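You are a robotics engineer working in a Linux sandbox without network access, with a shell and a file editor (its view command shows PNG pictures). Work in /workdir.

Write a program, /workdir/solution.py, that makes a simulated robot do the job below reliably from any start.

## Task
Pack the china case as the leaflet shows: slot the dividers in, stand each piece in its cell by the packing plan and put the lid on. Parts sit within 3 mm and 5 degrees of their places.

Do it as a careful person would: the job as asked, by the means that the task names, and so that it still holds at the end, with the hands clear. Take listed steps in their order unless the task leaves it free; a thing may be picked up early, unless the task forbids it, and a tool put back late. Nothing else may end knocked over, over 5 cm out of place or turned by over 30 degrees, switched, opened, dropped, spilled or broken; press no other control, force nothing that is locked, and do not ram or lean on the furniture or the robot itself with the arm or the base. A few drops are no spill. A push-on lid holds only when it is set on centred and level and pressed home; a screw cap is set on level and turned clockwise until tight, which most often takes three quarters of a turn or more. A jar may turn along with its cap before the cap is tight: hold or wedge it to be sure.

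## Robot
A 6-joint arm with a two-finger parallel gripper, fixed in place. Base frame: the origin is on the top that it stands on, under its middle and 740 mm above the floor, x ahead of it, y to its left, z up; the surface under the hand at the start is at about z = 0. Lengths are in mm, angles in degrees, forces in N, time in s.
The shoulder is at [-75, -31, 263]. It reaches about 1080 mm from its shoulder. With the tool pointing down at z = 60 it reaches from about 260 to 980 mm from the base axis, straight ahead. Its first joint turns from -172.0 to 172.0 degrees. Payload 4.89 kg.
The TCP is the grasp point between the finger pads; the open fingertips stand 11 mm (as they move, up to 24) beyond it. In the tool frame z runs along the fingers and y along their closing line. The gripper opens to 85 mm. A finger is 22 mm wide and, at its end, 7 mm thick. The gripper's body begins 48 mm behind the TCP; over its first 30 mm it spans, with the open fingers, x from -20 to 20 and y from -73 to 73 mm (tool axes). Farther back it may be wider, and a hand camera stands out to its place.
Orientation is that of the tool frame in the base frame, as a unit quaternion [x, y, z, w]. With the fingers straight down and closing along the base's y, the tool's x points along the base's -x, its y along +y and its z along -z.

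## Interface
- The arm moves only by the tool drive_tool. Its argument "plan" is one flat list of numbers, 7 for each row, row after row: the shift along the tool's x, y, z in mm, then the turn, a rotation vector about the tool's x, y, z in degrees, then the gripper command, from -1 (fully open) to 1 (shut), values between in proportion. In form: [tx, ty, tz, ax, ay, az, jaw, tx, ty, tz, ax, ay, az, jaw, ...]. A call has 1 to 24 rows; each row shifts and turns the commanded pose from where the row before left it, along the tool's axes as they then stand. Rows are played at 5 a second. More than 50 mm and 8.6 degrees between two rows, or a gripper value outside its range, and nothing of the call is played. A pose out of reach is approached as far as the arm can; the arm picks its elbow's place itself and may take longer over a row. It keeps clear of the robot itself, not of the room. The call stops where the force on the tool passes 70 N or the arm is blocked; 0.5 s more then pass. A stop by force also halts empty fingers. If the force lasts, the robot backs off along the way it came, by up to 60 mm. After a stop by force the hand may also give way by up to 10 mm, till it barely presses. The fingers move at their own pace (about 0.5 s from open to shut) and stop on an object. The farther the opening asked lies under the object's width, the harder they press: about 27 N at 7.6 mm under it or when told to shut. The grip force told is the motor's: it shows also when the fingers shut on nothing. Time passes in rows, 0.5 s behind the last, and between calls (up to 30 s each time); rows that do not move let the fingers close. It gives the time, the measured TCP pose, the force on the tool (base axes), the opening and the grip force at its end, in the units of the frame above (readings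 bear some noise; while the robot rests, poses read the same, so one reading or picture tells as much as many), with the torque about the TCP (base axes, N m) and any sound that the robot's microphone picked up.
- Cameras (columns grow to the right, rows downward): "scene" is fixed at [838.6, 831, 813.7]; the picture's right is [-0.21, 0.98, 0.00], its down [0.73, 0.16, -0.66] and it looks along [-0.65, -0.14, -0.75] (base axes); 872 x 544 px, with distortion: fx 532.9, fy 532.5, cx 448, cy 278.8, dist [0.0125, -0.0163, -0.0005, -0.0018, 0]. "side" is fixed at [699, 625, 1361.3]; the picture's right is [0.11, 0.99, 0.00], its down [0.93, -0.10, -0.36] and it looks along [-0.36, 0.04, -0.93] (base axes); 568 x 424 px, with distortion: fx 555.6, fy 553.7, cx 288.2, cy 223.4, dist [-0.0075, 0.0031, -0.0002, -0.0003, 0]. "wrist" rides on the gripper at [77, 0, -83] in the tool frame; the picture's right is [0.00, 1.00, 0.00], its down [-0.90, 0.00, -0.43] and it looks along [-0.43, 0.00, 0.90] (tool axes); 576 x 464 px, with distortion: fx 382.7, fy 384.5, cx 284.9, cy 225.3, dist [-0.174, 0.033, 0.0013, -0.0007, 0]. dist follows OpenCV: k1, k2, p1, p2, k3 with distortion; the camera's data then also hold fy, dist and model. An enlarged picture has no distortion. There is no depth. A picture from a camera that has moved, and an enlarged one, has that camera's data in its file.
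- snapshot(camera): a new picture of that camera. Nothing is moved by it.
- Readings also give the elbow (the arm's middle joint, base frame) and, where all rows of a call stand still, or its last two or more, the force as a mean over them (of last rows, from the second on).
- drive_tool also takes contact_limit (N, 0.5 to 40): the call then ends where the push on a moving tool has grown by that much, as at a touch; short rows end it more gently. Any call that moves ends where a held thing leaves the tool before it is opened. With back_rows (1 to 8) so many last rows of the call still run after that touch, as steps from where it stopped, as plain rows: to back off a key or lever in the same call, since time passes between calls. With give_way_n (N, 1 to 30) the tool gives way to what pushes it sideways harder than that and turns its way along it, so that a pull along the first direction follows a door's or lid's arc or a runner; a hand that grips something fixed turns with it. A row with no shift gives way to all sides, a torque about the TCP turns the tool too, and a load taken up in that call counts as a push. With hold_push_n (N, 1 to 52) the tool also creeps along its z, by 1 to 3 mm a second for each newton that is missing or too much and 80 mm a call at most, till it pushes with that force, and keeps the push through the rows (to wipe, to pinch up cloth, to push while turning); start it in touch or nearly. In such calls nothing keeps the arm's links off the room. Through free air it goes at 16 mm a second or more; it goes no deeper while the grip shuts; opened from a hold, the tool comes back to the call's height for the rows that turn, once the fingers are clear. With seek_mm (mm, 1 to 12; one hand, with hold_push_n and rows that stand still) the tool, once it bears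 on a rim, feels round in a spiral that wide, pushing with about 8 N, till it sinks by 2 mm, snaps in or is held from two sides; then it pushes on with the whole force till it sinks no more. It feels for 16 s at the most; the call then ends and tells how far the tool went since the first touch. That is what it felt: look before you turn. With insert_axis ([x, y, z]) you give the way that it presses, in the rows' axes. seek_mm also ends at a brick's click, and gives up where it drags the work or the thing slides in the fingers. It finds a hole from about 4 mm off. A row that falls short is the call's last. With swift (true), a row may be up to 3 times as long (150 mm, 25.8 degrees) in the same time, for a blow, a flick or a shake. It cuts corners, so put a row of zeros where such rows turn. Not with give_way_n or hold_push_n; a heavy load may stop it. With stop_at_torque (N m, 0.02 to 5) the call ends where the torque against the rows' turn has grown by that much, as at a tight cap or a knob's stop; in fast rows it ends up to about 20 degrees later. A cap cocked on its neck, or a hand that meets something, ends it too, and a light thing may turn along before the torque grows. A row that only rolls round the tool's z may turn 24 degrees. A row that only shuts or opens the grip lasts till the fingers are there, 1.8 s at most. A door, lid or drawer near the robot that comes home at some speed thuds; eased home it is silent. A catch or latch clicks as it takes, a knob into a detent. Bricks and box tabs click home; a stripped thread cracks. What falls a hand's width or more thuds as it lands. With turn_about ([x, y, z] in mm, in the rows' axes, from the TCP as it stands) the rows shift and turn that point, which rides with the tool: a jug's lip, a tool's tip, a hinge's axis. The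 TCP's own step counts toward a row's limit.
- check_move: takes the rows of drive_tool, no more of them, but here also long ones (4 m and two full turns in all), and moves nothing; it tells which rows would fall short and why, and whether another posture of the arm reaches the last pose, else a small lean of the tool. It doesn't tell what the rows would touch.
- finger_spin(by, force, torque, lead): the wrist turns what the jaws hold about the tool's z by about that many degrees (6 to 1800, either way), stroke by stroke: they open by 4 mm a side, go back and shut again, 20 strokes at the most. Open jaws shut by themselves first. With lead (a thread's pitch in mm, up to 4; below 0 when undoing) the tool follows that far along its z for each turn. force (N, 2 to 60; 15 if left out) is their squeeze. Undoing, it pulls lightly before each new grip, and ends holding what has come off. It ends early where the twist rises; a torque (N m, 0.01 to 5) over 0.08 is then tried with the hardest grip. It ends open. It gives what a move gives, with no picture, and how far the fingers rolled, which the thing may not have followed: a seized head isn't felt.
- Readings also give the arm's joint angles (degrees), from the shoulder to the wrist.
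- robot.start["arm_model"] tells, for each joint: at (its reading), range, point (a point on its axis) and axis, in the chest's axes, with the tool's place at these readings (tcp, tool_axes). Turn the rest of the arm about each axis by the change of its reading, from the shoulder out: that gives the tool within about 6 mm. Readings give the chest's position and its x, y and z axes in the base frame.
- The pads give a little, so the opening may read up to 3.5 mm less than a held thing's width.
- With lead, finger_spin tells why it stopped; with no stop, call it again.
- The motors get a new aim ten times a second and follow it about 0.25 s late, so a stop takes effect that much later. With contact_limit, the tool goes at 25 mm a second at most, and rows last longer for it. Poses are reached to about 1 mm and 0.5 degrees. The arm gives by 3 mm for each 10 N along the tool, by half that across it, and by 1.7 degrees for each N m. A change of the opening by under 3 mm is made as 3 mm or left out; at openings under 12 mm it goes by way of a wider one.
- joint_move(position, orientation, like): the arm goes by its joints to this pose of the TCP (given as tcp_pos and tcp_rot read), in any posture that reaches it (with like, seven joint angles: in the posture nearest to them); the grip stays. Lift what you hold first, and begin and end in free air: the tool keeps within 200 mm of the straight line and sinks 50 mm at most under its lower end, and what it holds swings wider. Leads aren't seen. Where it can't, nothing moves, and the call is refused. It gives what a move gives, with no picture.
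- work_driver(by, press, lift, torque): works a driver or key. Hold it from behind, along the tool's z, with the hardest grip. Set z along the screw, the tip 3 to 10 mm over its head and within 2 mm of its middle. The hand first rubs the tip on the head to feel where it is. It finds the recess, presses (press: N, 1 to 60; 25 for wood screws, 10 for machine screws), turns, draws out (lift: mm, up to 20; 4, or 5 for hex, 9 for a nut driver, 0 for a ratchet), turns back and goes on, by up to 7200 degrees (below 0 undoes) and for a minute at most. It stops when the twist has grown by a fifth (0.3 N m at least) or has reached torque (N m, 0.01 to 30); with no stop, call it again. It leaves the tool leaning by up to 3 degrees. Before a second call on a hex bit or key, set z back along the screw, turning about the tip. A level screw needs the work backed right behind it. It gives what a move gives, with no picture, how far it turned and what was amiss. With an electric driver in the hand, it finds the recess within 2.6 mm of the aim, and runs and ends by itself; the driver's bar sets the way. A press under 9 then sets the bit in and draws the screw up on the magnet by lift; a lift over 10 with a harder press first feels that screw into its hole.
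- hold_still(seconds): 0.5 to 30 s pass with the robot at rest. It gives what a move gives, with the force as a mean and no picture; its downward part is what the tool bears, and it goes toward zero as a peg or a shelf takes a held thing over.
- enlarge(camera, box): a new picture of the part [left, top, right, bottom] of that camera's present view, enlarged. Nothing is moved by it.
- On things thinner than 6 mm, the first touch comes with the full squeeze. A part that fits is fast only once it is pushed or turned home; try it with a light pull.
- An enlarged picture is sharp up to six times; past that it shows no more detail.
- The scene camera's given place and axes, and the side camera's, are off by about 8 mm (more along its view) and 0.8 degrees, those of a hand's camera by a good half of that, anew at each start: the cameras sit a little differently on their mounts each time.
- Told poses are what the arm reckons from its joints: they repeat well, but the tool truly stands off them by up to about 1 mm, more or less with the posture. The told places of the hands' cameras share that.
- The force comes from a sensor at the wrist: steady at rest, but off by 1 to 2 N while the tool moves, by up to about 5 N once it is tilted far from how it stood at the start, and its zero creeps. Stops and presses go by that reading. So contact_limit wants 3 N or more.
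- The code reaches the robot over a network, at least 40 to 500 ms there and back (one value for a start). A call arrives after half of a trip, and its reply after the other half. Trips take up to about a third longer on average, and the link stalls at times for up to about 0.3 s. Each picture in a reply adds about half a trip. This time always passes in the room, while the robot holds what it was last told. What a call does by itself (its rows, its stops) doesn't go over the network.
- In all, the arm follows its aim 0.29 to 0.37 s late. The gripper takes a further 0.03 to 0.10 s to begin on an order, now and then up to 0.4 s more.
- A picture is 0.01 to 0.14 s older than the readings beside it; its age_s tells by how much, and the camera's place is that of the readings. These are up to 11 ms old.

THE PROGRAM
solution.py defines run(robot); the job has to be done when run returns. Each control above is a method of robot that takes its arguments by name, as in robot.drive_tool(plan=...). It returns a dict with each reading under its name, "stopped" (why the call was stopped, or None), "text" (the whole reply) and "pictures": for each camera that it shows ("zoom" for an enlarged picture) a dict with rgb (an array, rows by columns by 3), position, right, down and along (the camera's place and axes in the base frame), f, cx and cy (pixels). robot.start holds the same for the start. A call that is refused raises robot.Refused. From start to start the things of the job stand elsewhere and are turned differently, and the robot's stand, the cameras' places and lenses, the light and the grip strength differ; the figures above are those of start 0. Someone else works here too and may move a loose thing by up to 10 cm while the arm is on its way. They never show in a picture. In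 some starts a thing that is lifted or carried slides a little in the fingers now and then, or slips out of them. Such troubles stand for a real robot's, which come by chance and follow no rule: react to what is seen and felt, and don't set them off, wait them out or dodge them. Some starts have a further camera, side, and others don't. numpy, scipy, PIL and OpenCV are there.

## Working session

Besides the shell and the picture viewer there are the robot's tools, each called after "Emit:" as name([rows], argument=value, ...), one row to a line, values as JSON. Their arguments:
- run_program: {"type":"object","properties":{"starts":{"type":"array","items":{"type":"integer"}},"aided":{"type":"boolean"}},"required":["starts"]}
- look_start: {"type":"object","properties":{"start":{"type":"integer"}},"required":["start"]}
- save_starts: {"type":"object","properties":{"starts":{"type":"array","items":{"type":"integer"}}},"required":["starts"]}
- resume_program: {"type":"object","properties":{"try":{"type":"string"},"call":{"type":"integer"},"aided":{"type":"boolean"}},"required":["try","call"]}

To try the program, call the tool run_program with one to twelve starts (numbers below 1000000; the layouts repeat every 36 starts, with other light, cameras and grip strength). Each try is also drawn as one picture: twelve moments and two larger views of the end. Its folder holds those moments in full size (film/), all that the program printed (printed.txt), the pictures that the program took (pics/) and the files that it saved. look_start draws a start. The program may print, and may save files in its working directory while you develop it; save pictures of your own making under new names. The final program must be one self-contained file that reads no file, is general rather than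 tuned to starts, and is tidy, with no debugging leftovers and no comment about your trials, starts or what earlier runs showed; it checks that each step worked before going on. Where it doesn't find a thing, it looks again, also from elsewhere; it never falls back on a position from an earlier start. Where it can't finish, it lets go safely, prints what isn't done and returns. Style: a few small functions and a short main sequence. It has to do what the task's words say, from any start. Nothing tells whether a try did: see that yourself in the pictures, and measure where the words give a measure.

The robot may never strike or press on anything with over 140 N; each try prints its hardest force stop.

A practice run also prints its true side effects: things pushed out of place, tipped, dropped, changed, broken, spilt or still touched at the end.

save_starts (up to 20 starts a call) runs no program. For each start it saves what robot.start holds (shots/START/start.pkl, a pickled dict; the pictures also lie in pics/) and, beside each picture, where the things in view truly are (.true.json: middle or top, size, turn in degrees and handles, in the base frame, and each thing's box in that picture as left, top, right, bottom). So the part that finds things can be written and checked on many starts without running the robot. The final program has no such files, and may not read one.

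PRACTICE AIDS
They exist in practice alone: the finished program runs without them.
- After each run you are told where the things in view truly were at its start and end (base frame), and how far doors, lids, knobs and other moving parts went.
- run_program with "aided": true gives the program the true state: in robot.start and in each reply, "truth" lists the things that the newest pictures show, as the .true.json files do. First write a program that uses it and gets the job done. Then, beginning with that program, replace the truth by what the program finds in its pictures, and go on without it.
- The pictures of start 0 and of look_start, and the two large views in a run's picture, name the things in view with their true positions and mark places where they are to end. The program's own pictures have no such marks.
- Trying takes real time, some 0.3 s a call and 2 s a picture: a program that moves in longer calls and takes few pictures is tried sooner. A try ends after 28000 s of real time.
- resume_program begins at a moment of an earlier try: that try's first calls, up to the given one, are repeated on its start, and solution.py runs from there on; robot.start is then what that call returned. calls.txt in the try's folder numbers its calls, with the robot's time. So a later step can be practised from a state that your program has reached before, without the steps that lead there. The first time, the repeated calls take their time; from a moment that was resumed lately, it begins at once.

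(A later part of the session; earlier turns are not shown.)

```bash
cd /workdir && cat dev/s5_hands.py
```

```text
# ---------------------------------------------------------------- handling

TILTS = (0, -10, -20, 10, -30, 20, -38, 30, -45)
TURNS = np.array(sorted(range(-180, 180, 10), key=abs))
UP = np.array([0, 0, 1])


def grips(item, foot, headings):
    """Stances at which an upright item can be taken; the hand tilts only for want of reach or room."""
    return (grip_stance(place((*foot[:2], heading), item.pinch + [0, 0, foot[2]]), heading, tilt)
            for tilt in TILTS for heading in headings)


def approach(bench, stances, opening):
    """Open the fingers and bring them over the first stance that will do."""
    stance = bench.choose((s for s in stances if not any(alike(s, blocked) for blocked in bench.blocked)), opening, 3)
    note('approach', stance.position.round(), np.round(stance[1:]))
    bench.arm.set_opening(opening)
    bench.go(lifted(stance, 50))
    return stance


def take(bench, item, stance, lift=None, side=UP):
    """Come round an item from that side, grip it and lift it."""
    arm = bench.arm
    arm.move(stance._replace(position=stance.position + 45 * side))
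    unloaded = np.array(arm.reading['ft_force'])
    arm.feel_down(stance)
    if (arm.position - stance.position) @ side > 2.5:
        bench.blocked.append(stance)
        raise Setback(f'something is in the way at the {item.name}')
    if arm.reading['stopped'] or (arm.reading['ft_force'] - unloaded) @ side > 3.5:  # the fingers reach out as they shut
        note('WARN touching', item.name)
        arm.move(stance._replace(position=arm.position + 2 * side))
    least = item.width - 12 if item.pinch[2] < TIP else 0  # shut, the fingers would reach into what it lies on
    require(arm.grip(least) and -4.5 < arm.reading['opening'] - item.width < 1.7, f'the fingers missed the {item.name}')
    bench.held = item, stance
    note('gripped', item.name)
    require(arm.move(lifted(stance, lift or TRAVEL - stance.position[2]), step=20), f'the {item.name} slipped out of the fingers')


def take_piece(bench, kind, foot):
    """Take a standing piece, after a last look from close by."""
    arm, item = bench.arm, KINDS[kind].item
    stance = approach(bench, grips(item, foot, arm.stance.heading + TURNS), item.width + (11 if foot[2] else 16))
    found = [seen.foot for seen in spot_pieces(arm.look(), foot, 45, 1.25) if seen.kind == kind and apart(seen.foot, foot) < 20]
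    require(found, f'the {item.name} is no longer there')
    take(bench, item, grip_stance(found[0] + item.pinch, *stance[1:]))


def carry(bench, spot, turns):
    """Bring the held item to the case and look how it lies in the fingers. Gives the stance that seats it at spot."""
    arm, (item, taken) = bench.arm, bench.held

    def seat(heading, slid=np.zeros(4)):
        pinch = item.pinch - spin('y', -slid[3]) @ slid[:3] + [0, 0, spot[2]]
        return grip_stance(place((*place(bench.case, spot)[:2], heading), pinch), heading, taken.tilt + slid[3])

    headings = sorted(bench.case[2] + np.array(turns), key=lambda heading: abs(wrap(heading - taken.heading)))
    heading = bench.choose((at_height(seat(h), TRAVEL) for h in headings if abs(posture(seat(h))[1]) < 155), item.width).heading
    lens = attitude(Stance(None, 0, taken.tilt)) @ [77, 0, -83]
    ahead = lens[0] + (TRAVEL + lens[2] - RIM) * np.tan(np.radians(25 + taken.tilt))
    aside = PITCH / 2 * (-1) ** bench.setbacks  # no slot is in line with the item, and a new try has a new background
    bench.go(bench.choose((Stance(place((*bench.case[:2], heading), [-ahead * part, aside, TRAVEL + up]), heading, taken.tilt)
                           for part in (1, .6, 0) for up in (0, 50)), item.width))
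    view = arm.look()
    require(item is COVER or stands_still(view, bench.case), 'the case has moved')
    level = arm.axes @ attitude(Stance(None, 0, taken.tilt)).T
    slid, met = in_fingers(view, item, arm.position + PAD * arm.axes[:, 2], level)
    note('slid', item.name, slid.round(1), round(met, 2), taken.tilt)
    require(item.end or met > .55, f'the {item.name} does not sit right in the fingers')
    bench.go(at_height(seat(heading, slid), TRAVEL))
    return seat(heading, slid)


def insert(bench, seat, depth, spare):
    """Lower the held item into a snug seat this deep, feeling for the way in if it lands on the rim."""
    arm, over = bench.arm, lifted(seat, depth + 12)
    if arm.feel_down(over) > 2.5:
        return False
    arm.settle(over)
    left = arm.feel_down(lifted(seat, -2), step=2, force=3) - 2
    for size in (1, 1.6, 2.4):
        if left < spare or arm.reading['opening'] < 1.5:
            break
        arm.wiggle(size, seat)
        left = arm.feel_down(at_height(arm.stance, seat.position[2] - 2), step=2, force=3) - 2
        note('wiggled', size, round(left, 1))
    note('seated', round(left, 1))
    return left < spare


def let_go(bench, spread=10):
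    arm = bench.arm
    arm.set_opening(arm.reading['opening'] + spread)
    bench.held = None
    if arm.position[2] < TRAVEL:
        arm.move(at_height(arm.stance, TRAVEL), step=20)


def set_down(bench, seat):
    """Lower the held item until it stands at seat, and leave it there."""
    arm, name = bench.arm, bench.held[0].name
    if arm.position[2] > seat.position[2] + 10:
        require(arm.feel_down(lifted(seat, 7)) < 2.5, f'something is in the way of the {name}')
    arm.feel_down(lifted(seat, -7), step=1.5, force=3)
    note('placed', round(arm.position[2] - seat.position[2], 1))
    require(arm.reading['stopped'], f'the {name} finds no floor')
    let_go(bench)


def press(bench, point, heading):
    """Press on a point with the shut fingers. Gives how much too high it stays."""
    arm, aim = bench.arm, Stance(point + [0, 0, TIP], heading)
    arm.set_opening(0)
    aim = bench.choose((aim, aim._replace(heading=heading + 180)), 0, -5)
    bench.go(lifted(aim, 45))
    arm.feel_down(lifted(aim, 6), force=8)
    left = arm.feel_down(lifted(aim, -4), step=1, force=10) - 4
    arm.move(at_height(aim, TRAVEL), step=20)
    note('pressed', round(left, 1))
    return left


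def put_back(bench):
    """Return what is still held to where it was taken, and open the hand."""
    arm = bench.arm
    if bench.held and arm.grip():
        item, taken = bench.held
        arm.move(at_height(arm.stance, TRAVEL), step=10)
        bench.go(at_height(taken, TRAVEL))
        if item is LONG or item is SHORT:
            insert(bench, taken, 12, 3)
        arm.feel_down(lifted(taken, -3), step=3, force=6)
    let_go(bench, 14)
    arm.set_opening(85)


# ---------------------------------------------------------------- what has fallen

RIGHTING = ((0, -50), (0, -43), (180, 35), (0, -58), (180, 24))  # turn and tilt of grips that can stand a piece up
OVERHANG, LEAN = 44, 63


def lying_grips(item, pose, choices):
    return [grip_stance(place(pose, item.pinch), pose[2] + turn, *angles) for turn, *angles in choices]


def put_down(bench, seats):
    """Leave the held piece at the first of these seats that has room. Gives that spot."""
    seat = bench.choose(seats, bench.held[0].width + 10, 8)
    bench.go(at_height(seat, TRAVEL))
    set_down(bench, seat)
    return (seat.position + PAD * attitude(seat)[:, 2]) * [1, 1, 0]


def make_room(bench, pose):
    """Set aside the pieces that stand too close to a fallen thing. True if there were any."""
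    near = [seen for seen in bench.loose if apart(seen.foot, pose) < 88 and not seen.foot[2]]
    for seen in near:
        spots = [spot for spot in bench.bare_spots() if apart(spot, pose) > 130]
        bench.loose = [other for other in bench.loose if other is not seen]
        take_piece(bench, seen.kind, seen.foot)
        item, taken = bench.held
        seats = (grip_stance(spot + item.pinch, taken.heading + turn, taken.tilt) for spot in spots for turn in TURNS)
        bench.loose.append(seen._replace(foot=put_down(bench, seats)))
    return bool(near)


def take_fallen(bench, kind, pose):
    """Take a fallen piece by its sides or, if it lies close along something, by its ends."""
    def merit(way):
        item, stances = way
        rooms = [bench.room(descent(s), item.width + 14, obstacles) for s in stances if in_reach(s)]
        return min(max(rooms, default=-99), 3) - 9 * sum(alike(s, blocked) for s in stances for blocked in bench.blocked)

    def slants(*turns):
        return [(turn, tilt, lean) for lean in (0, 12, -12) for tilt in (*TILTS, 38) for turn in turns]

    by_sides, (_, height), obstacles = FALLEN[kind][1], KINDS[kind].circles[0], bench.obstacles()
    by_ends = [by_sides._replace(pinch=np.array([0, off, 21]), width=height + 2) for off in (10, -10)]
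    item, stances = max((by_sides, lying_grips(by_sides, pose, (*RIGHTING, *slants(0, 180)))),
                        *((item, lying_grips(item, pose, slants(90, -90))) for item in by_ends), key=merit)
    take(bench, item, approach(bench, stances, item.width + 14))


def stand_up(bench, kind):
    """Stand a fallen piece on a bare spot and give that spot. One that lies badly is first laid down better."""
    for _ in range(4):
        pose, by_sides = bench.find_fallen(kind)
        if make_room(bench, pose):
            bench.poses[FALLEN[kind][0].name] = pose
            continue
        spots = bench.bare_spots()
        take_fallen(bench, kind, pose)
        (item, grip), obstacles = bench.held, bench.obstacles()
        turn, headings = round(grip.heading - pose[2]), grip.heading + TURNS
        if (turn, grip.tilt) in RIGHTING and not grip.lean:
            tilt = grip.tilt + (SLOPE - 90 if turn else 90 - SLOPE)
            return put_down(bench, (grip_stance(spot + [0, 0, 61], heading, tilt) for spot in spots for heading in headings))
        handy = ((*spot[:2], heading) for spot in spots for heading in headings
                 for later in lying_grips(by_sides, (*spot[:2], heading), RIGHTING[:1])
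                 if abs(posture(later)[1]) < 140 and in_reach(later) and bench.room(descent(later), 60, obstacles) > 12)
        put_down(bench, (lying_grips(item, laid, [(turn, *grip[2:])])[0] for laid in handy))
    raise Setback(f'the {by_sides.name} cannot be stood up')


def rests_on_lid(lid, length):
    """Poses of a flat divider that juts out over the lid's side, each with a grip on the faces of that end."""
    for turn, half, offset in ((90, 67, 85), (270, 67, 85), (0, 123, 42), (180, 123, 42)):
        for aside in (offset, -offset):
            for lean in (LEAN, -LEAN):
                frame = lid + [0, 0, turn]
                pinch = place(frame, [13 - OVERHANG - half, aside - 3 * np.sign(lean), 61])
                middle = place(frame, [length / 2 - OVERHANG - half, aside, 0])
                yield (*middle[:2], frame[2] + 180 * (lean > 0), 42, 0, 0), grip_stance(pinch, frame[2], 0, lean)


def edge_grip(pose, flat, facing):
    """The grip across a fallen divider's long edges, square to it; the hand faces its way (1) or the other (-1)."""
    roll, pitch = np.multiply(pose[4:], facing)
    return grip_stance(place(pose, flat.pinch * [facing, 1, 1]), pose[2] + 180 * (facing < 0), -pitch, roll)


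def rack_again(bench, item, row):
    """Stand a fallen divider in the rack. It is laid on the lid first, so that a finger gets under its end."""
    arm, length = bench.arm, np.ptp(item.bottom[:, 0])
    bench.find(LID)
    pose, flat = bench.find_fallen(item.name)
    ways = [(flat._replace(pinch=flat.pinch + [off, 0, 0]), facing)
            for off in (0, 20, -20, 40, -40, 65, -65, 95, -95) if abs(off) < length / 2 - 12 for facing in (1, -1)]
    stances = [edge_grip(pose, *way) for way in ways]
    rack, edges = bench.poses[RACK.name], approach(bench, stances, flat.width + 11)
    flat, facing = next(way for way, stance in zip(ways, stances) if stance is edges)
    rests = [(edge_grip(rest, flat, facing), faces) for rest, faces in rests_on_lid(bench.poses[LID.name], length)]
    chosen = bench.choose((faces for rest, faces in rests if in_reach(rest)), 52, 6)
    rest = next(rest for rest, faces in rests if faces is chosen)
    take(bench, flat, edges)
    bench.go(at_height(rest, TRAVEL))
    set_down(bench, rest)
    back, by_its_end = -attitude(chosen)[:, 2], item._replace(pinch=np.array([13 - length / 2, 0, 45]))
    seat = bench.choose((grip_stance(place((*place(rack, [along, row, 0])[:2], heading), by_its_end.pinch), heading)
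                         for along in (0, length / 2 - 120, 120 - length / 2) for heading in (rack[2], rack[2] + 180)), 18, 3)
    arm.set_opening(52)
    bench.go(chosen._replace(position=chosen.position + 45 * back))
    take(bench, by_its_end, chosen, side=back)
    bench.held = by_its_end, seat
    bench.go(at_height(seat, TRAVEL))
    insert(bench, seat, 16, 6)
    let_go(bench)
```

```bash
cd /workdir && cat dev/s1_shapes.py dev/s2_vision.py
```

```text
"""Pack the china case: dividers in, each piece into its cell by the plan, lid on.

Lengths are in mm, angles in degrees. A pose on the table is (x, y, yaw);
a thing that may lie propped up has (height, roll, pitch) as well.
"""
from collections import namedtuple
from itertools import chain

import cv2
import numpy as np
from scipy import ndimage
from scipy.optimize import least_squares, linear_sum_assignment
from scipy.spatial import cKDTree
from scipy.spatial.transform import Rotation


# ---------------------------------------------------------------- geometry

def spin(axis, angle):
    return Rotation.from_euler(axis, angle, degrees=True).as_matrix()


def wrap(angle, period=360):
    return (angle + period / 2) % period - period / 2


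def place(pose, points):
    """Points of a thing's own frame, in the base frame."""
    x, y, yaw, height, roll, pitch = (*pose, 0, 0, 0)[:6]
    return np.asarray(points, float) @ spin('ZYX', (yaw, pitch, roll)).T + [x, y, height]


def apart(a, b):
    return np.hypot(a[0] - b[0], a[1] - b[1])


def within(pose, spot, along, across):
    """Whether a spot lies in a rectangle about the pose."""
    return (abs(place((0, 0, -pose[2]), [*(spot[:2] - pose[:2]), 0])[:2]) < (along, across)).all()


def lattice(xs, ys, zs=(0,)):
    return np.array([(x, y, z) for x in xs for y in ys for z in zs], float)


def block(length, width, *heights):
    return lattice((-length / 2, length / 2), (-width / 2, width / 2), heights)


def border(length, width):
    """Points round a rectangle."""
    xs, ys = np.linspace(-length / 2, length / 2, 9), np.linspace(-width / 2, width / 2, 7)
    return np.vstack([lattice(xs, ys[[0, -1]]), lattice(xs[[0, -1]], ys[1:-1])])


def sheet(length, width, height):
    return lattice(*(np.linspace(-side / 2, side / 2, int(side / 8) + 1) for side in (length, width)), (height,))


def rings(*profile, count=32):
    """Points on circles (radius, height) round the upright axis."""
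    a = np.linspace(0, 2 * np.pi, count, endpoint=False)
    return np.vstack([np.c_[r * np.cos(a), r * np.sin(a), np.full(count, z)] for r, z in profile])


def on_card(xs, ups, foot):
    """Points on the face of a card that leans back from its lower edge at height foot."""
    return lattice(xs, ups) @ spin('x', 61).T + [0, 0, foot]


# ---------------------------------------------------------------- the things

# parts: convex point sets whose outlines show, the uppermost first.
# probes: (colour, weight, points, heights); a probe counts where the colour shows at all its heights.
# edge: the colour step from outside to inside of the outline. bulk: points that the hand keeps off.
# slack: how far its pose may be fitted.
Thing = namedtuple('Thing', 'name parts probes edge bulk slack', defaults=[(20, 20, 10)])
WARMER, BRIGHTER, YELLOWER = np.array([1., 0, -1]), np.array([.4, .5, .2]), np.array([.5, .6, -.5])

FLOOR, SHOULDER, RIM, PITCH = 8, 40, 50, 56
MOUTH = block(220, 108, RIM)
HANDLE = lattice((-24, -8, 8, 24), (0,))
WALLS = [('wood', 1, border(232, 120), (4, 38)), ('wood', -.7, border(266, 154), (4, 38))]
CASE = Thing('case', [np.vstack([block(246, 134, 0, SHOULDER), block(236.6, 124.6, RIM)])],
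             WALLS + [('brown', -.6, HANDLE, (63,))], WARMER, sheet(246, 134, 46))
LID = Thing('lid', [block(246, 134, 42), block(246, 134, 0, 42)],
            [(c, .6 * w, p, z) for c, w, p, z in WALLS] + [('brown', .4, HANDLE, (63,))], WARMER,
            np.vstack([sheet(246, 134, 42), sheet(70, 16, 66)]))
ROWS = (-35, 35, 0)  # the rack's grooves
RACK = Thing('rack', [block(260, 100, 0, 17)],
             [('warm', .6, border(246, 86), (3, 15)), ('warm', -.7, border(280, 120), (3, 15)),
              ('brown', .7, lattice(np.linspace(-120, 120, 9), (-45, -17, 17, 45)), (17,))], WARMER,
             sheet(260, 100, 17))


def card_probes(colour, weight, xs, ups, foot):
    rows = [on_card(xs, (up,), foot) for up in ups]
    return [(colour, weight / len(rows), row, (row[0, 2],)) for row in rows]


def card_bulk(width, length):
    """Points on a card, and on and in the wall that may be behind it."""
    return np.vstack([on_card(np.arange(-width / 2 - 10, width / 2 + 20, 15), np.arange(0, length + 20, 15), 0) - [0, 12, 0],
                      lattice(np.arange(-450, 451, 30), length / 2 + np.arange(40, 500, 45), np.arange(0, 700, 30))])


DISC_XS, DISC_UPS = 68.5 * np.arange(-1.5, 2), (83, 156)
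PLAN = Thing('plan', [on_card((-150, 150), (0, 222), 31)],
             card_probes('vivid', .8, DISC_XS, DISC_UPS, 31) + card_probes('red', .3, (-36, 36), (19,), 31)
             + card_probes('white', .2, (-120, -70, 70, 120), (15,), 31)
             + card_probes('vivid', -1, DISC_XS, (50, 122), 31), BRIGHTER, card_bulk(300, 257) - [0, 15, 0])
LEAFLET = Thing('leaflet', [on_card((-210, 210), (0, 302), 1)],
                card_probes('white', .6, (-200, -102, 0, 102, 200), (12, 140, 290), 1)
                + card_probes('warm', .4, (-150, -50, 50, 150), (65, 195), 1)
                + card_probes('white', -.5, (-228, 228), (30, 110, 190), 1)
                + card_probes('white', -.3, (-150, -50, 50, 150), (-18,), 1), BRIGHTER, card_bulk(420, 302))
SOLIDS = ((CASE, block(250, 138, 0, 66)), (LID, block(250, 138, 0, 46)), (RACK, block(264, 104, 0, 47)),
          (PLAN, PLAN.parts[0]), (LEAFLET, LEAFLET.parts[0]))

# What the hand carries, with its x along the hand's heading. The pads close at pinch on width.
# slack: how far the outline in the fingers may be fitted (x, y, z, pitch).
# end: a point on the end that shows a lengthwise slide. bottom: points that keep off the things below.
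Item = namedtuple('Item', 'name parts edge pinch width slack end bottom')


def divider(name, length):
    pinch = 83 - length / 2  # its rear end is then just behind the camera; it sags a little about the pads
    return Item(name, [block(length, 4, 47)], BRIGHTER, np.array([pinch, 0, 36]), 4, (.01, .3, .01, .01),
                (-length / 2 - .02 * pinch, 0, 47), border(length, 4) + [0, 0, 5])


def piece(name, parts, width):
    return Item(name, parts, None, np.array([0, 0, 57]), width, (6, .5, 6, .01), None, rings((21, 0), (22, 30), count=8))


LONG, SHORT = divider('long divider', 226), divider('short divider', 114)
COVER = Item('lid', [block(246, 134, 42)], WARMER, np.array([0, 0, 58]), 16, (.01, .5, 6, 4),
             (34.4, 0, 65.4), border(246, 134))

EGG_CUP = [rings((19.7, 62)), rings((22.4, 62), (22, 48), (19.5, 34), (14, 24)), rings((19, 0), (19, 3))]
CORDIAL = [rings((18.5, 64)), rings((21.5, 64), (17.5, 0))]
SHAKER = [rings((11, 66)), rings((11, 66), (16.5, 61.2)), rings((16.3, 57), (16.3, 49.5)),
          rings((16.3, 49.5), (21.5, 21), (21, 0))]

# circles: those that show whole from above. ink: its colour on the plan, against the paper's.
Kind = namedtuple('Kind', 'item circles ink')
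KINDS = {
    'yellow': Kind(piece('yellow egg cup', EGG_CUP, 45), ((19.7, 62), (22.4, 62)), (1, .85, .3)),
    'blue': Kind(piece('blue egg cup', EGG_CUP, 45), ((19.7, 62), (22.4, 62)), (.22, .38, .75)),
    'dark': Kind(piece('pepper shaker', SHAKER, 34), ((11, 66), (16.5, 61.2)), (.24, .24, .25)),
    'white': Kind(piece('salt shaker', SHAKER, 34), ((11, 66), (16.5, 61.2)), (1.04, 1.04, 1.06)),
    'red': Kind(piece('cordial cup', CORDIAL, 43), ((18.5, 64), (21.5, 64)), (.75, .22, .23)),
}
CONTENTS = ('yellow', 'yellow', 'blue', 'blue', 'dark', 'white', 'red', 'red')  # in the leaflet's order
Sighting = namedtuple('Sighting', 'score kind foot')

SLOPE = 3.5  # of a piece's axis when it lies on its side


def on_its_side(kind):
    """A fallen piece with its top towards +x, as a thing to find and as an item to take."""
    item = KINDS[kind].item
    *parts, pinch = (part @ spin('y', 90 - SLOPE).T + [-32, 0, 19] for part in (*item.parts, item.pinch))
    parts = parts[:1:-1] if kind in ('dark', 'white') else parts[1:]
    body = lattice((-24, -14, -4) if kind in ('dark', 'white') else (2, 12, 22), (-12, 0, 12))
    probes = [(kind, .6, body, (24,)), ('table', .5, border(92, 70), (20,)),
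              ('table', -.5, lattice(range(-28, 29, 8), (0,)), (24,))]
    return (Thing('fallen ' + item.name, parts, probes, None, None),
            item._replace(pinch=pinch + [1, 0, 0], width=item.width + 1, bottom=pinch + border(120, 44) - [0, 0, 22]))


def lying_flat(item, notches):
    """A fallen divider with its upper edge towards +y, as a thing to find and as an item to take."""
    length = np.ptp(item.bottom[:, 0])
    face, around = border(length - 12, 30), border(length + 16, 58)
    probes = [('tan', .7, face, (4,)), ('tan', -.6, around, (2,)), ('tan', -.2, notches, (4,)),
              ('table', -.3, face, (4,)), ('table', .3, around, (2,))]
    return (Thing('fallen ' + item.name, [block(length, 42, 0, 4)], probes, YELLOWER, None, (20, 20, 10, 15, 8, 6)),
            item._replace(pinch=np.array([0, 0, 10]), width=42, bottom=border(length, 42)))


FALLEN = {LONG.name: lying_flat(LONG, lattice((-PITCH, 0, PITCH), (7, 12, 17))),
          SHORT.name: lying_flat(SHORT, lattice((0,), (-7, -12, -17))), **{kind: on_its_side(kind) for kind in KINDS}}


# ---------------------------------------------------------------- seeing

def colour_masks(rgb):
    """Where each colour shows, judged against the blue of the table so that the light cancels."""
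    logs = np.log(rgb + 8)
    warmth = logs @ np.float32([.5, .5, -1])
    lit = logs.mean(2) > np.log(45)
    table = lit & (warmth <= min(np.percentile(warmth, 45), -.08))
    logs = logs - (np.median(logs[table], 0) if table.sum() > 200 else np.log(np.float32([105, 135, 170])))
    a, b, light = logs[..., 0] - logs[..., 1], logs @ np.float32([.5, .5, -1]), logs.mean(2)
    red, warm = a > .2 + np.maximum(b, .1), b > .5
    masks = dict(
        warm=warm & ~red, red=red, blue=b < -.17,
        yellow=warm & (a < .13 + .27 * b),
        wood=warm & (a > .13 + .27 * b) & (a < .27 + .39 * b),
        brown=(warm & (a > .27 + .39 * b) | (b > .25) & (a > .05 + .72 * b)) & ~red,  # glossy, it turns pink
        white=(b > .14) & ~warm & (abs(a - .72 * b) < .1) & (light > -.5),
        dark=(light < -.6) & (abs(b - .1) < .3) & ~red,
        table=(abs(a) < .11) & (abs(b) < .14))
    masks['warm'] |= masks['brown']
    masks['tan'] = (b > .28) & (light > -.45) & ~red & ~masks['brown']
    masks['vivid'] = masks['yellow'] | masks['blue'] | masks['dark'] | red
    return {name: mask.astype(np.float32) for name, mask in masks.items()}


class View:
    """A picture without distortion; mount is its camera's error (shift, turn) in the camera's axes."""

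    def __init__(self, picture, mount):
        self.rgb = cv2.GaussianBlur(picture['rgb'].astype(np.float32), (0, 0), .7)
        self.masks = colour_masks(self.rgb)
        self.f, self.middle = picture['f'], np.array([picture['cx'], picture['cy']])
        self.told_place = np.array(picture['position'], float)
        self.told_axes = np.array([picture['right'], picture['down'], picture['along']], float).T
        self.mount = mount

    def frame(self, mount=None):
        mount = self.mount if mount is None else mount
        return (self.told_place + self.told_axes @ mount[:3],
                self.told_axes @ Rotation.from_rotvec(mount[3:], degrees=True).as_matrix())

    def pixels(self, points, mount=None):
        origin, axes = self.frame(mount)
        seen = (points - origin) @ axes
        return seen[..., :2] / np.maximum(seen[..., 2:], 1e-3) * self.f + self.middle

    def inside(self, pixels, margin=3):
        return ((pixels > margin) & (pixels < np.array(self.rgb.shape[1::-1]) - 1 - margin)).all(-1)

    def sample(self, image, points):
        pixels = np.clip(self.pixels(points), -9, 9999).astype(np.float32)
        return cv2.remap(image, pixels.reshape(-1, *pixels.shape[-2:]), None, cv2.INTER_LINEAR)

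    def share(self, colour, points):
        return float(self.sample(self.masks[colour], points).mean())

    def hide(self, solid):
        """Take it for bare table where this convex set of points shows."""
        pixels = self.pixels(solid)
        if abs(pixels).max() < 1e5:
            for colour, mask in self.masks.items():
                cv2.fillConvexPoly(mask, cv2.convexHull(pixels.astype(np.int32)), int(colour == 'table'))

    def scale(self, point):
        """Pixels per mm near a point."""
        return self.f / np.linalg.norm(point - self.frame()[0])


def ground(centre, span, step, z=0):
    ticks = step * np.arange(-int(span / step), int(span / step) + 1)
    xs, ys = np.meshgrid(centre[0] + ticks, centre[1] + ticks, indexing='ij')
    return np.dstack([xs, ys, np.full(xs.shape, z)])


def search(view, thing, centre, span, yaws, step=6):
    """The score and pose at which a thing's colours fit the view best."""
    pad = int(max(np.hypot(p[:, 0], p[:, 1]).max() for _, _, p, _ in thing.probes) / step) + 2
    grid = ground(centre, span + pad * step, step)
    size = len(grid) - 2 * pad
    maps = [np.min([view.sample(view.masks[colour], grid + [0, 0, z]) for z in heights], 0) * weight / len(points)
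            for colour, weight, points, heights in thing.probes]
    best = (-np.inf, None)
    for yaw in yaws:
        score = np.zeros((size, size), np.float32)
        for plane, (_, _, points, _) in zip(maps, thing.probes):
            for i, j, _ in np.rint(place((0, 0, yaw), points) / step).astype(int) + pad:
                score += plane[i:i + size, j:j + size]
        score = cv2.GaussianBlur(score, (0, 0), .6)
        i, j = np.unravel_index(score.argmax(), score.shape)
        if score[i, j] > best[0]:
            best = (float(score[i, j]), np.array([*grid[i + pad, j + pad, :2], yaw]))
    return best


def outline(view, parts, mount):
    """Samples along the visible outline: corner indices and fractions, pixels and outward normals."""
    found, nearer, first = [], [], 0
    for part in parts:
        corners = np.clip(view.pixels(part, mount), -5000, 5000)
        hull = cv2.convexHull(corners.astype(np.float32), returnPoints=False)[:, 0]
        starts, ends = corners[hull], corners[np.roll(hull, -1)]
        lengths = np.linalg.norm(ends - starts, axis=1) + 1e-9
        normals = (ends - starts)[:, ::-1] * [1, -1] / lengths[:, None]
        run = np.arange(1, lengths.sum(), 4)
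        side = np.searchsorted(np.cumsum(lengths), run).clip(0, len(hull) - 1)
        along = 1 - (np.cumsum(lengths)[side] - run) / lengths[side]
        pixels = starts[side] + along[:, None] * (ends - starts)[side]
        shown = view.inside(pixels)
        for on_edge, outward in nearer:
            shown &= (pixels @ outward.T - (on_edge * outward).sum(1)).max(1) > 1.5
        found.append(np.c_[first + hull[side], first + np.roll(hull, -1)[side], along, pixels, normals[side]][shown])
        nearer.append((starts, normals))
        first += len(part)
    found = np.vstack(found)
    return found[:, 0].astype(int), found[:, 1].astype(int), found[:, 2:3], found[:, 3:5], found[:, 5:]


def edge_offsets(view, pixels, normals, reach, edge):
    """How far along each normal the clearest colour step lies, and whether there is one."""
    steps = np.arange(-reach - 1.5, reach + 1.6, .5)
    lines = pixels[:, None] + normals[:, None] * steps[:, None]
    profile = np.mean([cv2.remap(view.rgb, (lines + side * normals[:, None, ::-1] * [1, -1]).astype(np.float32), None,
                                 cv2.INTER_LINEAR, borderMode=cv2.BORDER_REPLICATE) for side in (-1.3, 0, 1.3)], 0)
    change = profile[:, :-2] - profile[:, 2:]
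    slope = np.linalg.norm(change, axis=2) if edge is None else change @ edge
    left, mid, right = slope[:, :-2], slope[:, 1:-1], slope[:, 2:]
    peaks = np.where((mid > left) & (mid >= right), np.minimum(mid, 25) / (1 + (steps[2:-2] / reach) ** 2), 0)
    at = (np.arange(len(pixels)), peaks.argmax(1))
    shift = .25 * (left[at] - right[at]) / np.minimum(left[at] - 2 * mid[at] + right[at], -1e-6)
    return steps[2:-2][at[1]] + shift.clip(-.5, .5), (peaks[at] > 0) & (mid[at] > 5)


def fit(views, shape, edge, guess, slack, reaches):
    """Fit an outline to the views. shape(values) gives the parts and the camera's mount (None: as known).

    Gives the values, how unsure each is, and for each view the share of the outline that was met.
    """
    guess, slack = np.append(guess, 0.), np.append(slack, .05)  # the last value: edges seem shifted by the blur
    values = guess
    for reach in reaches:
        parts, mount = shape(values[:-1])
        aims = []
        for view in views:
            i, j, along, pixels, normals = outline(view, parts, mount)
            if len(i) < 12:
                return values[:-1], slack[:-1], np.zeros(len(views))
            scale = view.scale(parts[0].mean(0))
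            offsets, seen = edge_offsets(view, pixels, normals, max(reach * scale, 1.5), edge)
            aims.append((i[seen], j[seen], along[seen], normals[seen], ((pixels * normals).sum(1) + offsets)[seen], len(i)))

        def misses(trial):
            parts, mount = shape(trial[:-1])
            corners = [view.pixels(np.vstack(parts), mount) for view in views]
            return [((c[i] + along * (c[j] - c[i])) * normals).sum(1) + .6 * np.tanh(trial[-1] / .6) - aim
                    for c, (i, j, along, normals, aim, _) in zip(corners, aims)]

        result = least_squares(lambda trial: np.concatenate([*misses(trial), (trial - guess) / slack]), values,
                               loss='cauchy', f_scale=max(reach * scale / 4, .4), x_scale=slack, max_nfev=15)
        values = result.x
    doubt = np.sqrt(np.diag(np.linalg.inv(result.jac.T @ result.jac + np.diag(.01 / slack ** 2))))
    met = [np.sum(abs(miss) < max(.9, .5 * scale)) / aim[-1] for miss, aim in zip(misses(values), aims)]
    return values[:-1], doubt[:-1], np.array(met)


def refine(views, thing, pose, reaches=(12, 8, 4, 2, 1), slack=None):
    """Fit the pose of a thing on the table."""
    slack = slack or thing.slack
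    return fit(views, lambda p: ([place(p, part) for part in thing.parts], None), thing.edge,
               (*pose, 0, 0, 0)[:len(slack)], slack, reaches)


def traced(view, part):
    """The share of a part's outline along which the view shows an edge."""
    *_, pixels, normals = outline(view, [part], None)
    return edge_offsets(view, pixels, normals, max(1.5 * view.scale(part[0]), 1.2), None)[1].mean() if len(pixels) else 0


def divider_shift(view, end, axes):
    """How far along axes' x a divider's rear end lies from where it was expected; 0 if no end shows."""
    shifts = np.arange(-22, 22, .25)
    points = end + lattice(shifts, (-3.9, -3.4, -.7, .7, 3.4, 3.9)) @ axes.T
    lanes = np.log(view.sample(view.rgb, points) + 8).reshape(len(shifts), 3, 2, 3).mean(2)

    def differs(steps):
        return np.linalg.norm(steps - .8 * steps.mean(-1, keepdims=True), axis=-1)

    contrast = differs(lanes[:, ::2] - lanes[:, 1:2]).min(1)
    foreign = differs(lanes[:, 1] - np.median(lanes[shifts > 12, 1], 0))
    shown = np.minimum(contrast / (foreign + .03) / 1.5, 1) * view.inside(view.pixels(end + shifts[:, None] * axes[:, 0]), 0)
    shift = shifts[np.cumsum(.5 - shown).argmax()]
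    lens = (view.frame()[0] - end) @ axes  # from behind, the outline ends at the lower corner
    return shift + max(shift - lens[0], 0) * 42 / lens[2] if abs(shift) < 14 else 0


def handle_shift(view, end, axes):
    """How far along axes' x the dark handle's front end lies from where it was expected."""
    shifts = np.arange(-14, 14, .2)
    light = view.sample(view.rgb, end + lattice(shifts, (-3, 0, 3)) @ axes.T)[0, :, 1].reshape(-1, 3).mean(1)
    return shifts[ndimage.gaussian_filter1d(light, 3, order=1).argmax()]


def in_fingers(view, item, pinch, axes):
    """How a held item has slid (x, y, z) and pitched from its grip at pinch, and the share of its outline met."""
    def placed(points, values):
        return pinch + ((points - item.pinch) @ spin('y', values[3]).T + values[:3]) @ axes.T

    fits = [fit([view], lambda values: ([placed(part, values) for part in item.parts], None), item.edge,
                np.multiply(item.slack, start), item.slack, (4, 2.5, 1.5, .8, .5))
            for start in ((0, 0, 0, 0), (-1, 0, 0, 0), (1, 0, 0, 0), (0, 0, -1, 0))]
    values, _, met = max(fits, key=lambda found: found[2][0])
    if item.end:
        shift = handle_shift if item is COVER else divider_shift
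        values[0] += shift(view, placed(item.end, values), axes @ spin('y', values[3]))
    return values * [1, 0, 1, 1], met[0]  # the fingers keep it in their middle


def pin_down(view, thing, guess):
    """The pose of a thing near guess, and whether the view leaves no doubt of it."""
    searches = ((12, 4), (150, 180 if thing.bulk is None else 40))
    starts = [search(view, thing, guess, span, guess[2] + np.arange(-turn, turn + 1, 4))[1] for span, turn in searches]
    options = []
    for start in (*starts, starts[1] + [0, 0, 180]):
        pose, doubt, met = refine([view], thing, start)
        colours = sum(weight * view.share(colour, place(pose, points) + [0, 0, heights[-1]])
                      for colour, weight, points, heights in thing.probes)
        mistaken = (thing is CASE or thing is LID) and (traced(view, place(pose, MOUTH)) > .4) != (thing is CASE)
        options.append((colours + met[0] - mistaken - (doubt[:3].max() > 2), pose))
    quality, pose = max(options, key=lambda option: option[0])
    note('pin', thing.name, np.round([o[0] for o in options], 2), pose.round(1))
    return pose, quality > (1.25 if thing.bulk is None else 1.1)


def stands_still(view, case):
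    """Whether this view, even of a part, shows the case where it was."""
    pose, _, met = refine([view], CASE, case, (3, 2, 1), (.5, .5, .15))
    note('still', (pose - case).round(2), met.round(2))
    return met[0] > .35 and apart(pose, case) < 2.5


def calibrate(views, case):
    """The case's pose and the wrist camera's mount, from views of the case from all round."""
    values, _, met = fit(views, lambda v: ([place(v[:3], CASE.parts[0])], v[3:]), CASE.edge,
                         [*case, *views[0].mount], (20, 20, 10, 8, 8, 8, 1, 1, 1), (16, 12, 8, 4, 2, 1, 1))
    return values[:3], values[3:], met


def label_share(views, case):
    """How much of the label shows on the case's -y side, in the views from that side."""
    label = place(case, lattice(np.linspace(-32, 32, 17), (-67,), np.linspace(12, 28, 5)))
    outward = -spin('z', case[2])[:, 1]
    return max((view.share('red', label) for view in views if (view.frame()[0] - label[0]) @ outward > 60), default=0)


def roundness(view, circles, grid):
    """At each point of the grid, how well the edges follow these circles about it (up to 1)."""
    step, total = grid[1, 0, 0] - grid[0, 0, 0], 0
    for radius, height in circles:
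        plane = view.sample(view.rgb, grid + [0, 0, height])
        gy, gx = (cv2.Sobel(plane, -1, *order) / 8 for order in ((1, 0), (0, 1)))
        strength = (gx ** 2 + gy ** 2).sum(2) + 12
        ticks = np.arange(-int(radius / step) - 2, int(radius / step) + 3)
        spots = ticks[:, None] + 1j * ticks
        ring = np.exp(-(abs(spots) - radius / step) ** 2)
        ring = ring / ring.sum() * np.exp(2j * np.angle(spots))
        total += (cv2.filter2D((gx ** 2 - gy ** 2).sum(2) / strength, -1, ring.real)
                  + cv2.filter2D(2 * (gx * gy).sum(2) / strength, -1, ring.imag))
    return total / len(circles)


def colouring(view, kind, foot):
    """How well the colours of something round that stands at foot suit this kind of piece (up to 1)."""
    towards = view.frame()[0] - foot
    front = spin('z', np.degrees(np.arctan2(towards[1], towards[0])))
    flank = rings((21, 20), (21, 30), (19, 38)) if kind in ('dark', 'white') else rings((21.3, 62), (21.5, 52))
    flank = flank[(flank[:, 0] > 12) | (flank[:, 2] > 60)] @ front.T + foot
    mouth = rings((6, 62), (14, 62)) + foot
    if kind == 'red':
        return view.share('red', np.vstack([flank, mouth]))
    if kind in ('yellow', 'blue'):
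        return min(2 * view.share(kind, flank), 1 - view.share(kind, mouth))
    plain = 1 - 2 * sum(view.share(c, np.vstack([flank, rings((21, 61)) + foot])) for c in ('blue', 'yellow', 'red'))
    body, near = view.sample(view.rgb, flank), view.sample(view.rgb, rings((32, 20), (42, 20)) + foot)
    paler = np.log((np.median(body[..., 0]) + 8) / (np.percentile(near[..., 0], 35) + 8))
    pale = np.clip(view.share('white', flank) + paler + .3, 0, 1)
    return min(plain, pale if kind == 'white' else 1 - pale)


def refine_piece(view, kind, foot):
    """Where a piece stands exactly, and the share of its outline that was met."""
    parts = KINDS[kind].item.parts[:None if foot[2] == 0 else 2]
    spot, _, met = fit([view], lambda p: ([part + [*p, foot[2]] for part in parts], None), None, foot[:2], (5, 5), (2, 1.2, .8))
    return np.array([*spot, foot[2]]), met[0]


def spot_pieces(view, centre, span, least=1.5):
    """Sightings of the pieces that stand round centre, and at its height."""
    grid, found = ground(centre, span, 1.6, centre[2]), []
    shown = view.inside(view.pixels(grid + [0, 0, 62]), 10)
    for circles in dict.fromkeys(kind.circles for kind in KINDS.values()):
        score = roundness(view, circles, grid) * shown
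        for i, j in np.argwhere((score > .4) & (score == cv2.dilate(score, np.ones((9, 9))))):
            suits, kind = max((colouring(view, kind, grid[i, j]), kind) for kind in KINDS if KINDS[kind].circles == circles)
            if suits > .45:
                foot, met = refine_piece(view, kind, grid[i, j])
                found.append(Sighting(score[i, j] + .3 * suits + met, kind, foot))
    return distinct(sighting for sighting in found if sighting.score > least)


def distinct(sightings):
    """Of sightings at the same place the surest, and these in order."""
    kept = []
    for sighting in sorted(sightings, key=lambda sighting: -sighting.score):
        if all(apart(sighting.foot, other.foot) > 36 for other in kept):
            kept.append(sighting)
    return kept


def piece_in_cell(view, kind, middle):
    """Where a piece of this kind stands in the cell with this middle, or None."""
    grid = ground(middle, 40, 1, FLOOR)
    score = roundness(view, KINDS[kind].circles, grid)[33:-33, 33:-33]
    foot, met = refine_piece(view, kind, grid[33:-33, 33:-33].reshape(-1, 3)[score.argmax()])
    note('sits', (foot - middle)[:2].round(1), kind, round(float(score.max()), 2), round(met, 2))
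    return foot if score.max() + met > 1.25 else None


def spot_dividers(view, rack):
    """The dividers that stand in the rack, as (item, row, pose)."""
    found, along = [], np.arange(-170, 171.)
    for row in ROWS:
        lanes = place(rack, lattice(along, row + np.arange(-13, 14), (47,))).reshape(len(along), -1, 3)
        light = ndimage.uniform_filter(np.log(view.sample(view.rgb, lanes)[..., :2] + 8), (3, 2, 1))
        ridge = np.minimum(*((light[:, 4:-4] - beside).max(2) for beside in (light[:, :-8], light[:, 8:])))
        ridge = (ridge * (view.sample(view.masks['tan'], lanes)[:, 4:-4] > .5)).max(1)
        strips = ndimage.label(ndimage.binary_closing(ndimage.median_filter(ridge, 7) > .1, np.ones(13)))[0]
        for strip, in ndimage.find_objects(strips):
            for item in (LONG, SHORT):
                if abs(len(along[strip]) - np.ptp(item.bottom[:, 0])) < 16:
                    found.append((item, row, np.array([*place(rack, [along[strip].mean(), row, 0])[:2], rack[2]])))
    return found


def read_plan(view, card):
    """Each kind of piece with the middle of its cell, the label being towards -y; None if the card isn't clear."""
    face = view.sample(view.rgb, place(card, on_card(np.linspace(-140, 140, 20), np.linspace(10, 210, 15), 31)))[0]
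    paper = np.median(face[face.sum(1) >= np.median(face.sum(1))], 0)
    cells, unlike = [], []
    for up, across in zip(DISC_UPS, (-.5, .5)):
        for x, along in zip(DISC_XS, np.arange(-1.5, 2)):
            disc = place(card, on_card(x + np.linspace(-8, 8, 5), up + np.linspace(-8, 8, 5), 31))
            ink = np.median(view.sample(view.rgb, disc)[0], 0) / paper
            cells.append((PITCH * along, PITCH * across))
            unlike.append([np.linalg.norm(ink - KINDS[kind].ink) for kind in CONTENTS])
    kinds, chosen = linear_sum_assignment(np.transpose(unlike))
    if np.array(unlike)[chosen, kinds].max() < .28:
        return [(CONTENTS[kind], cells[cell]) for kind, cell in zip(kinds, chosen)]
```

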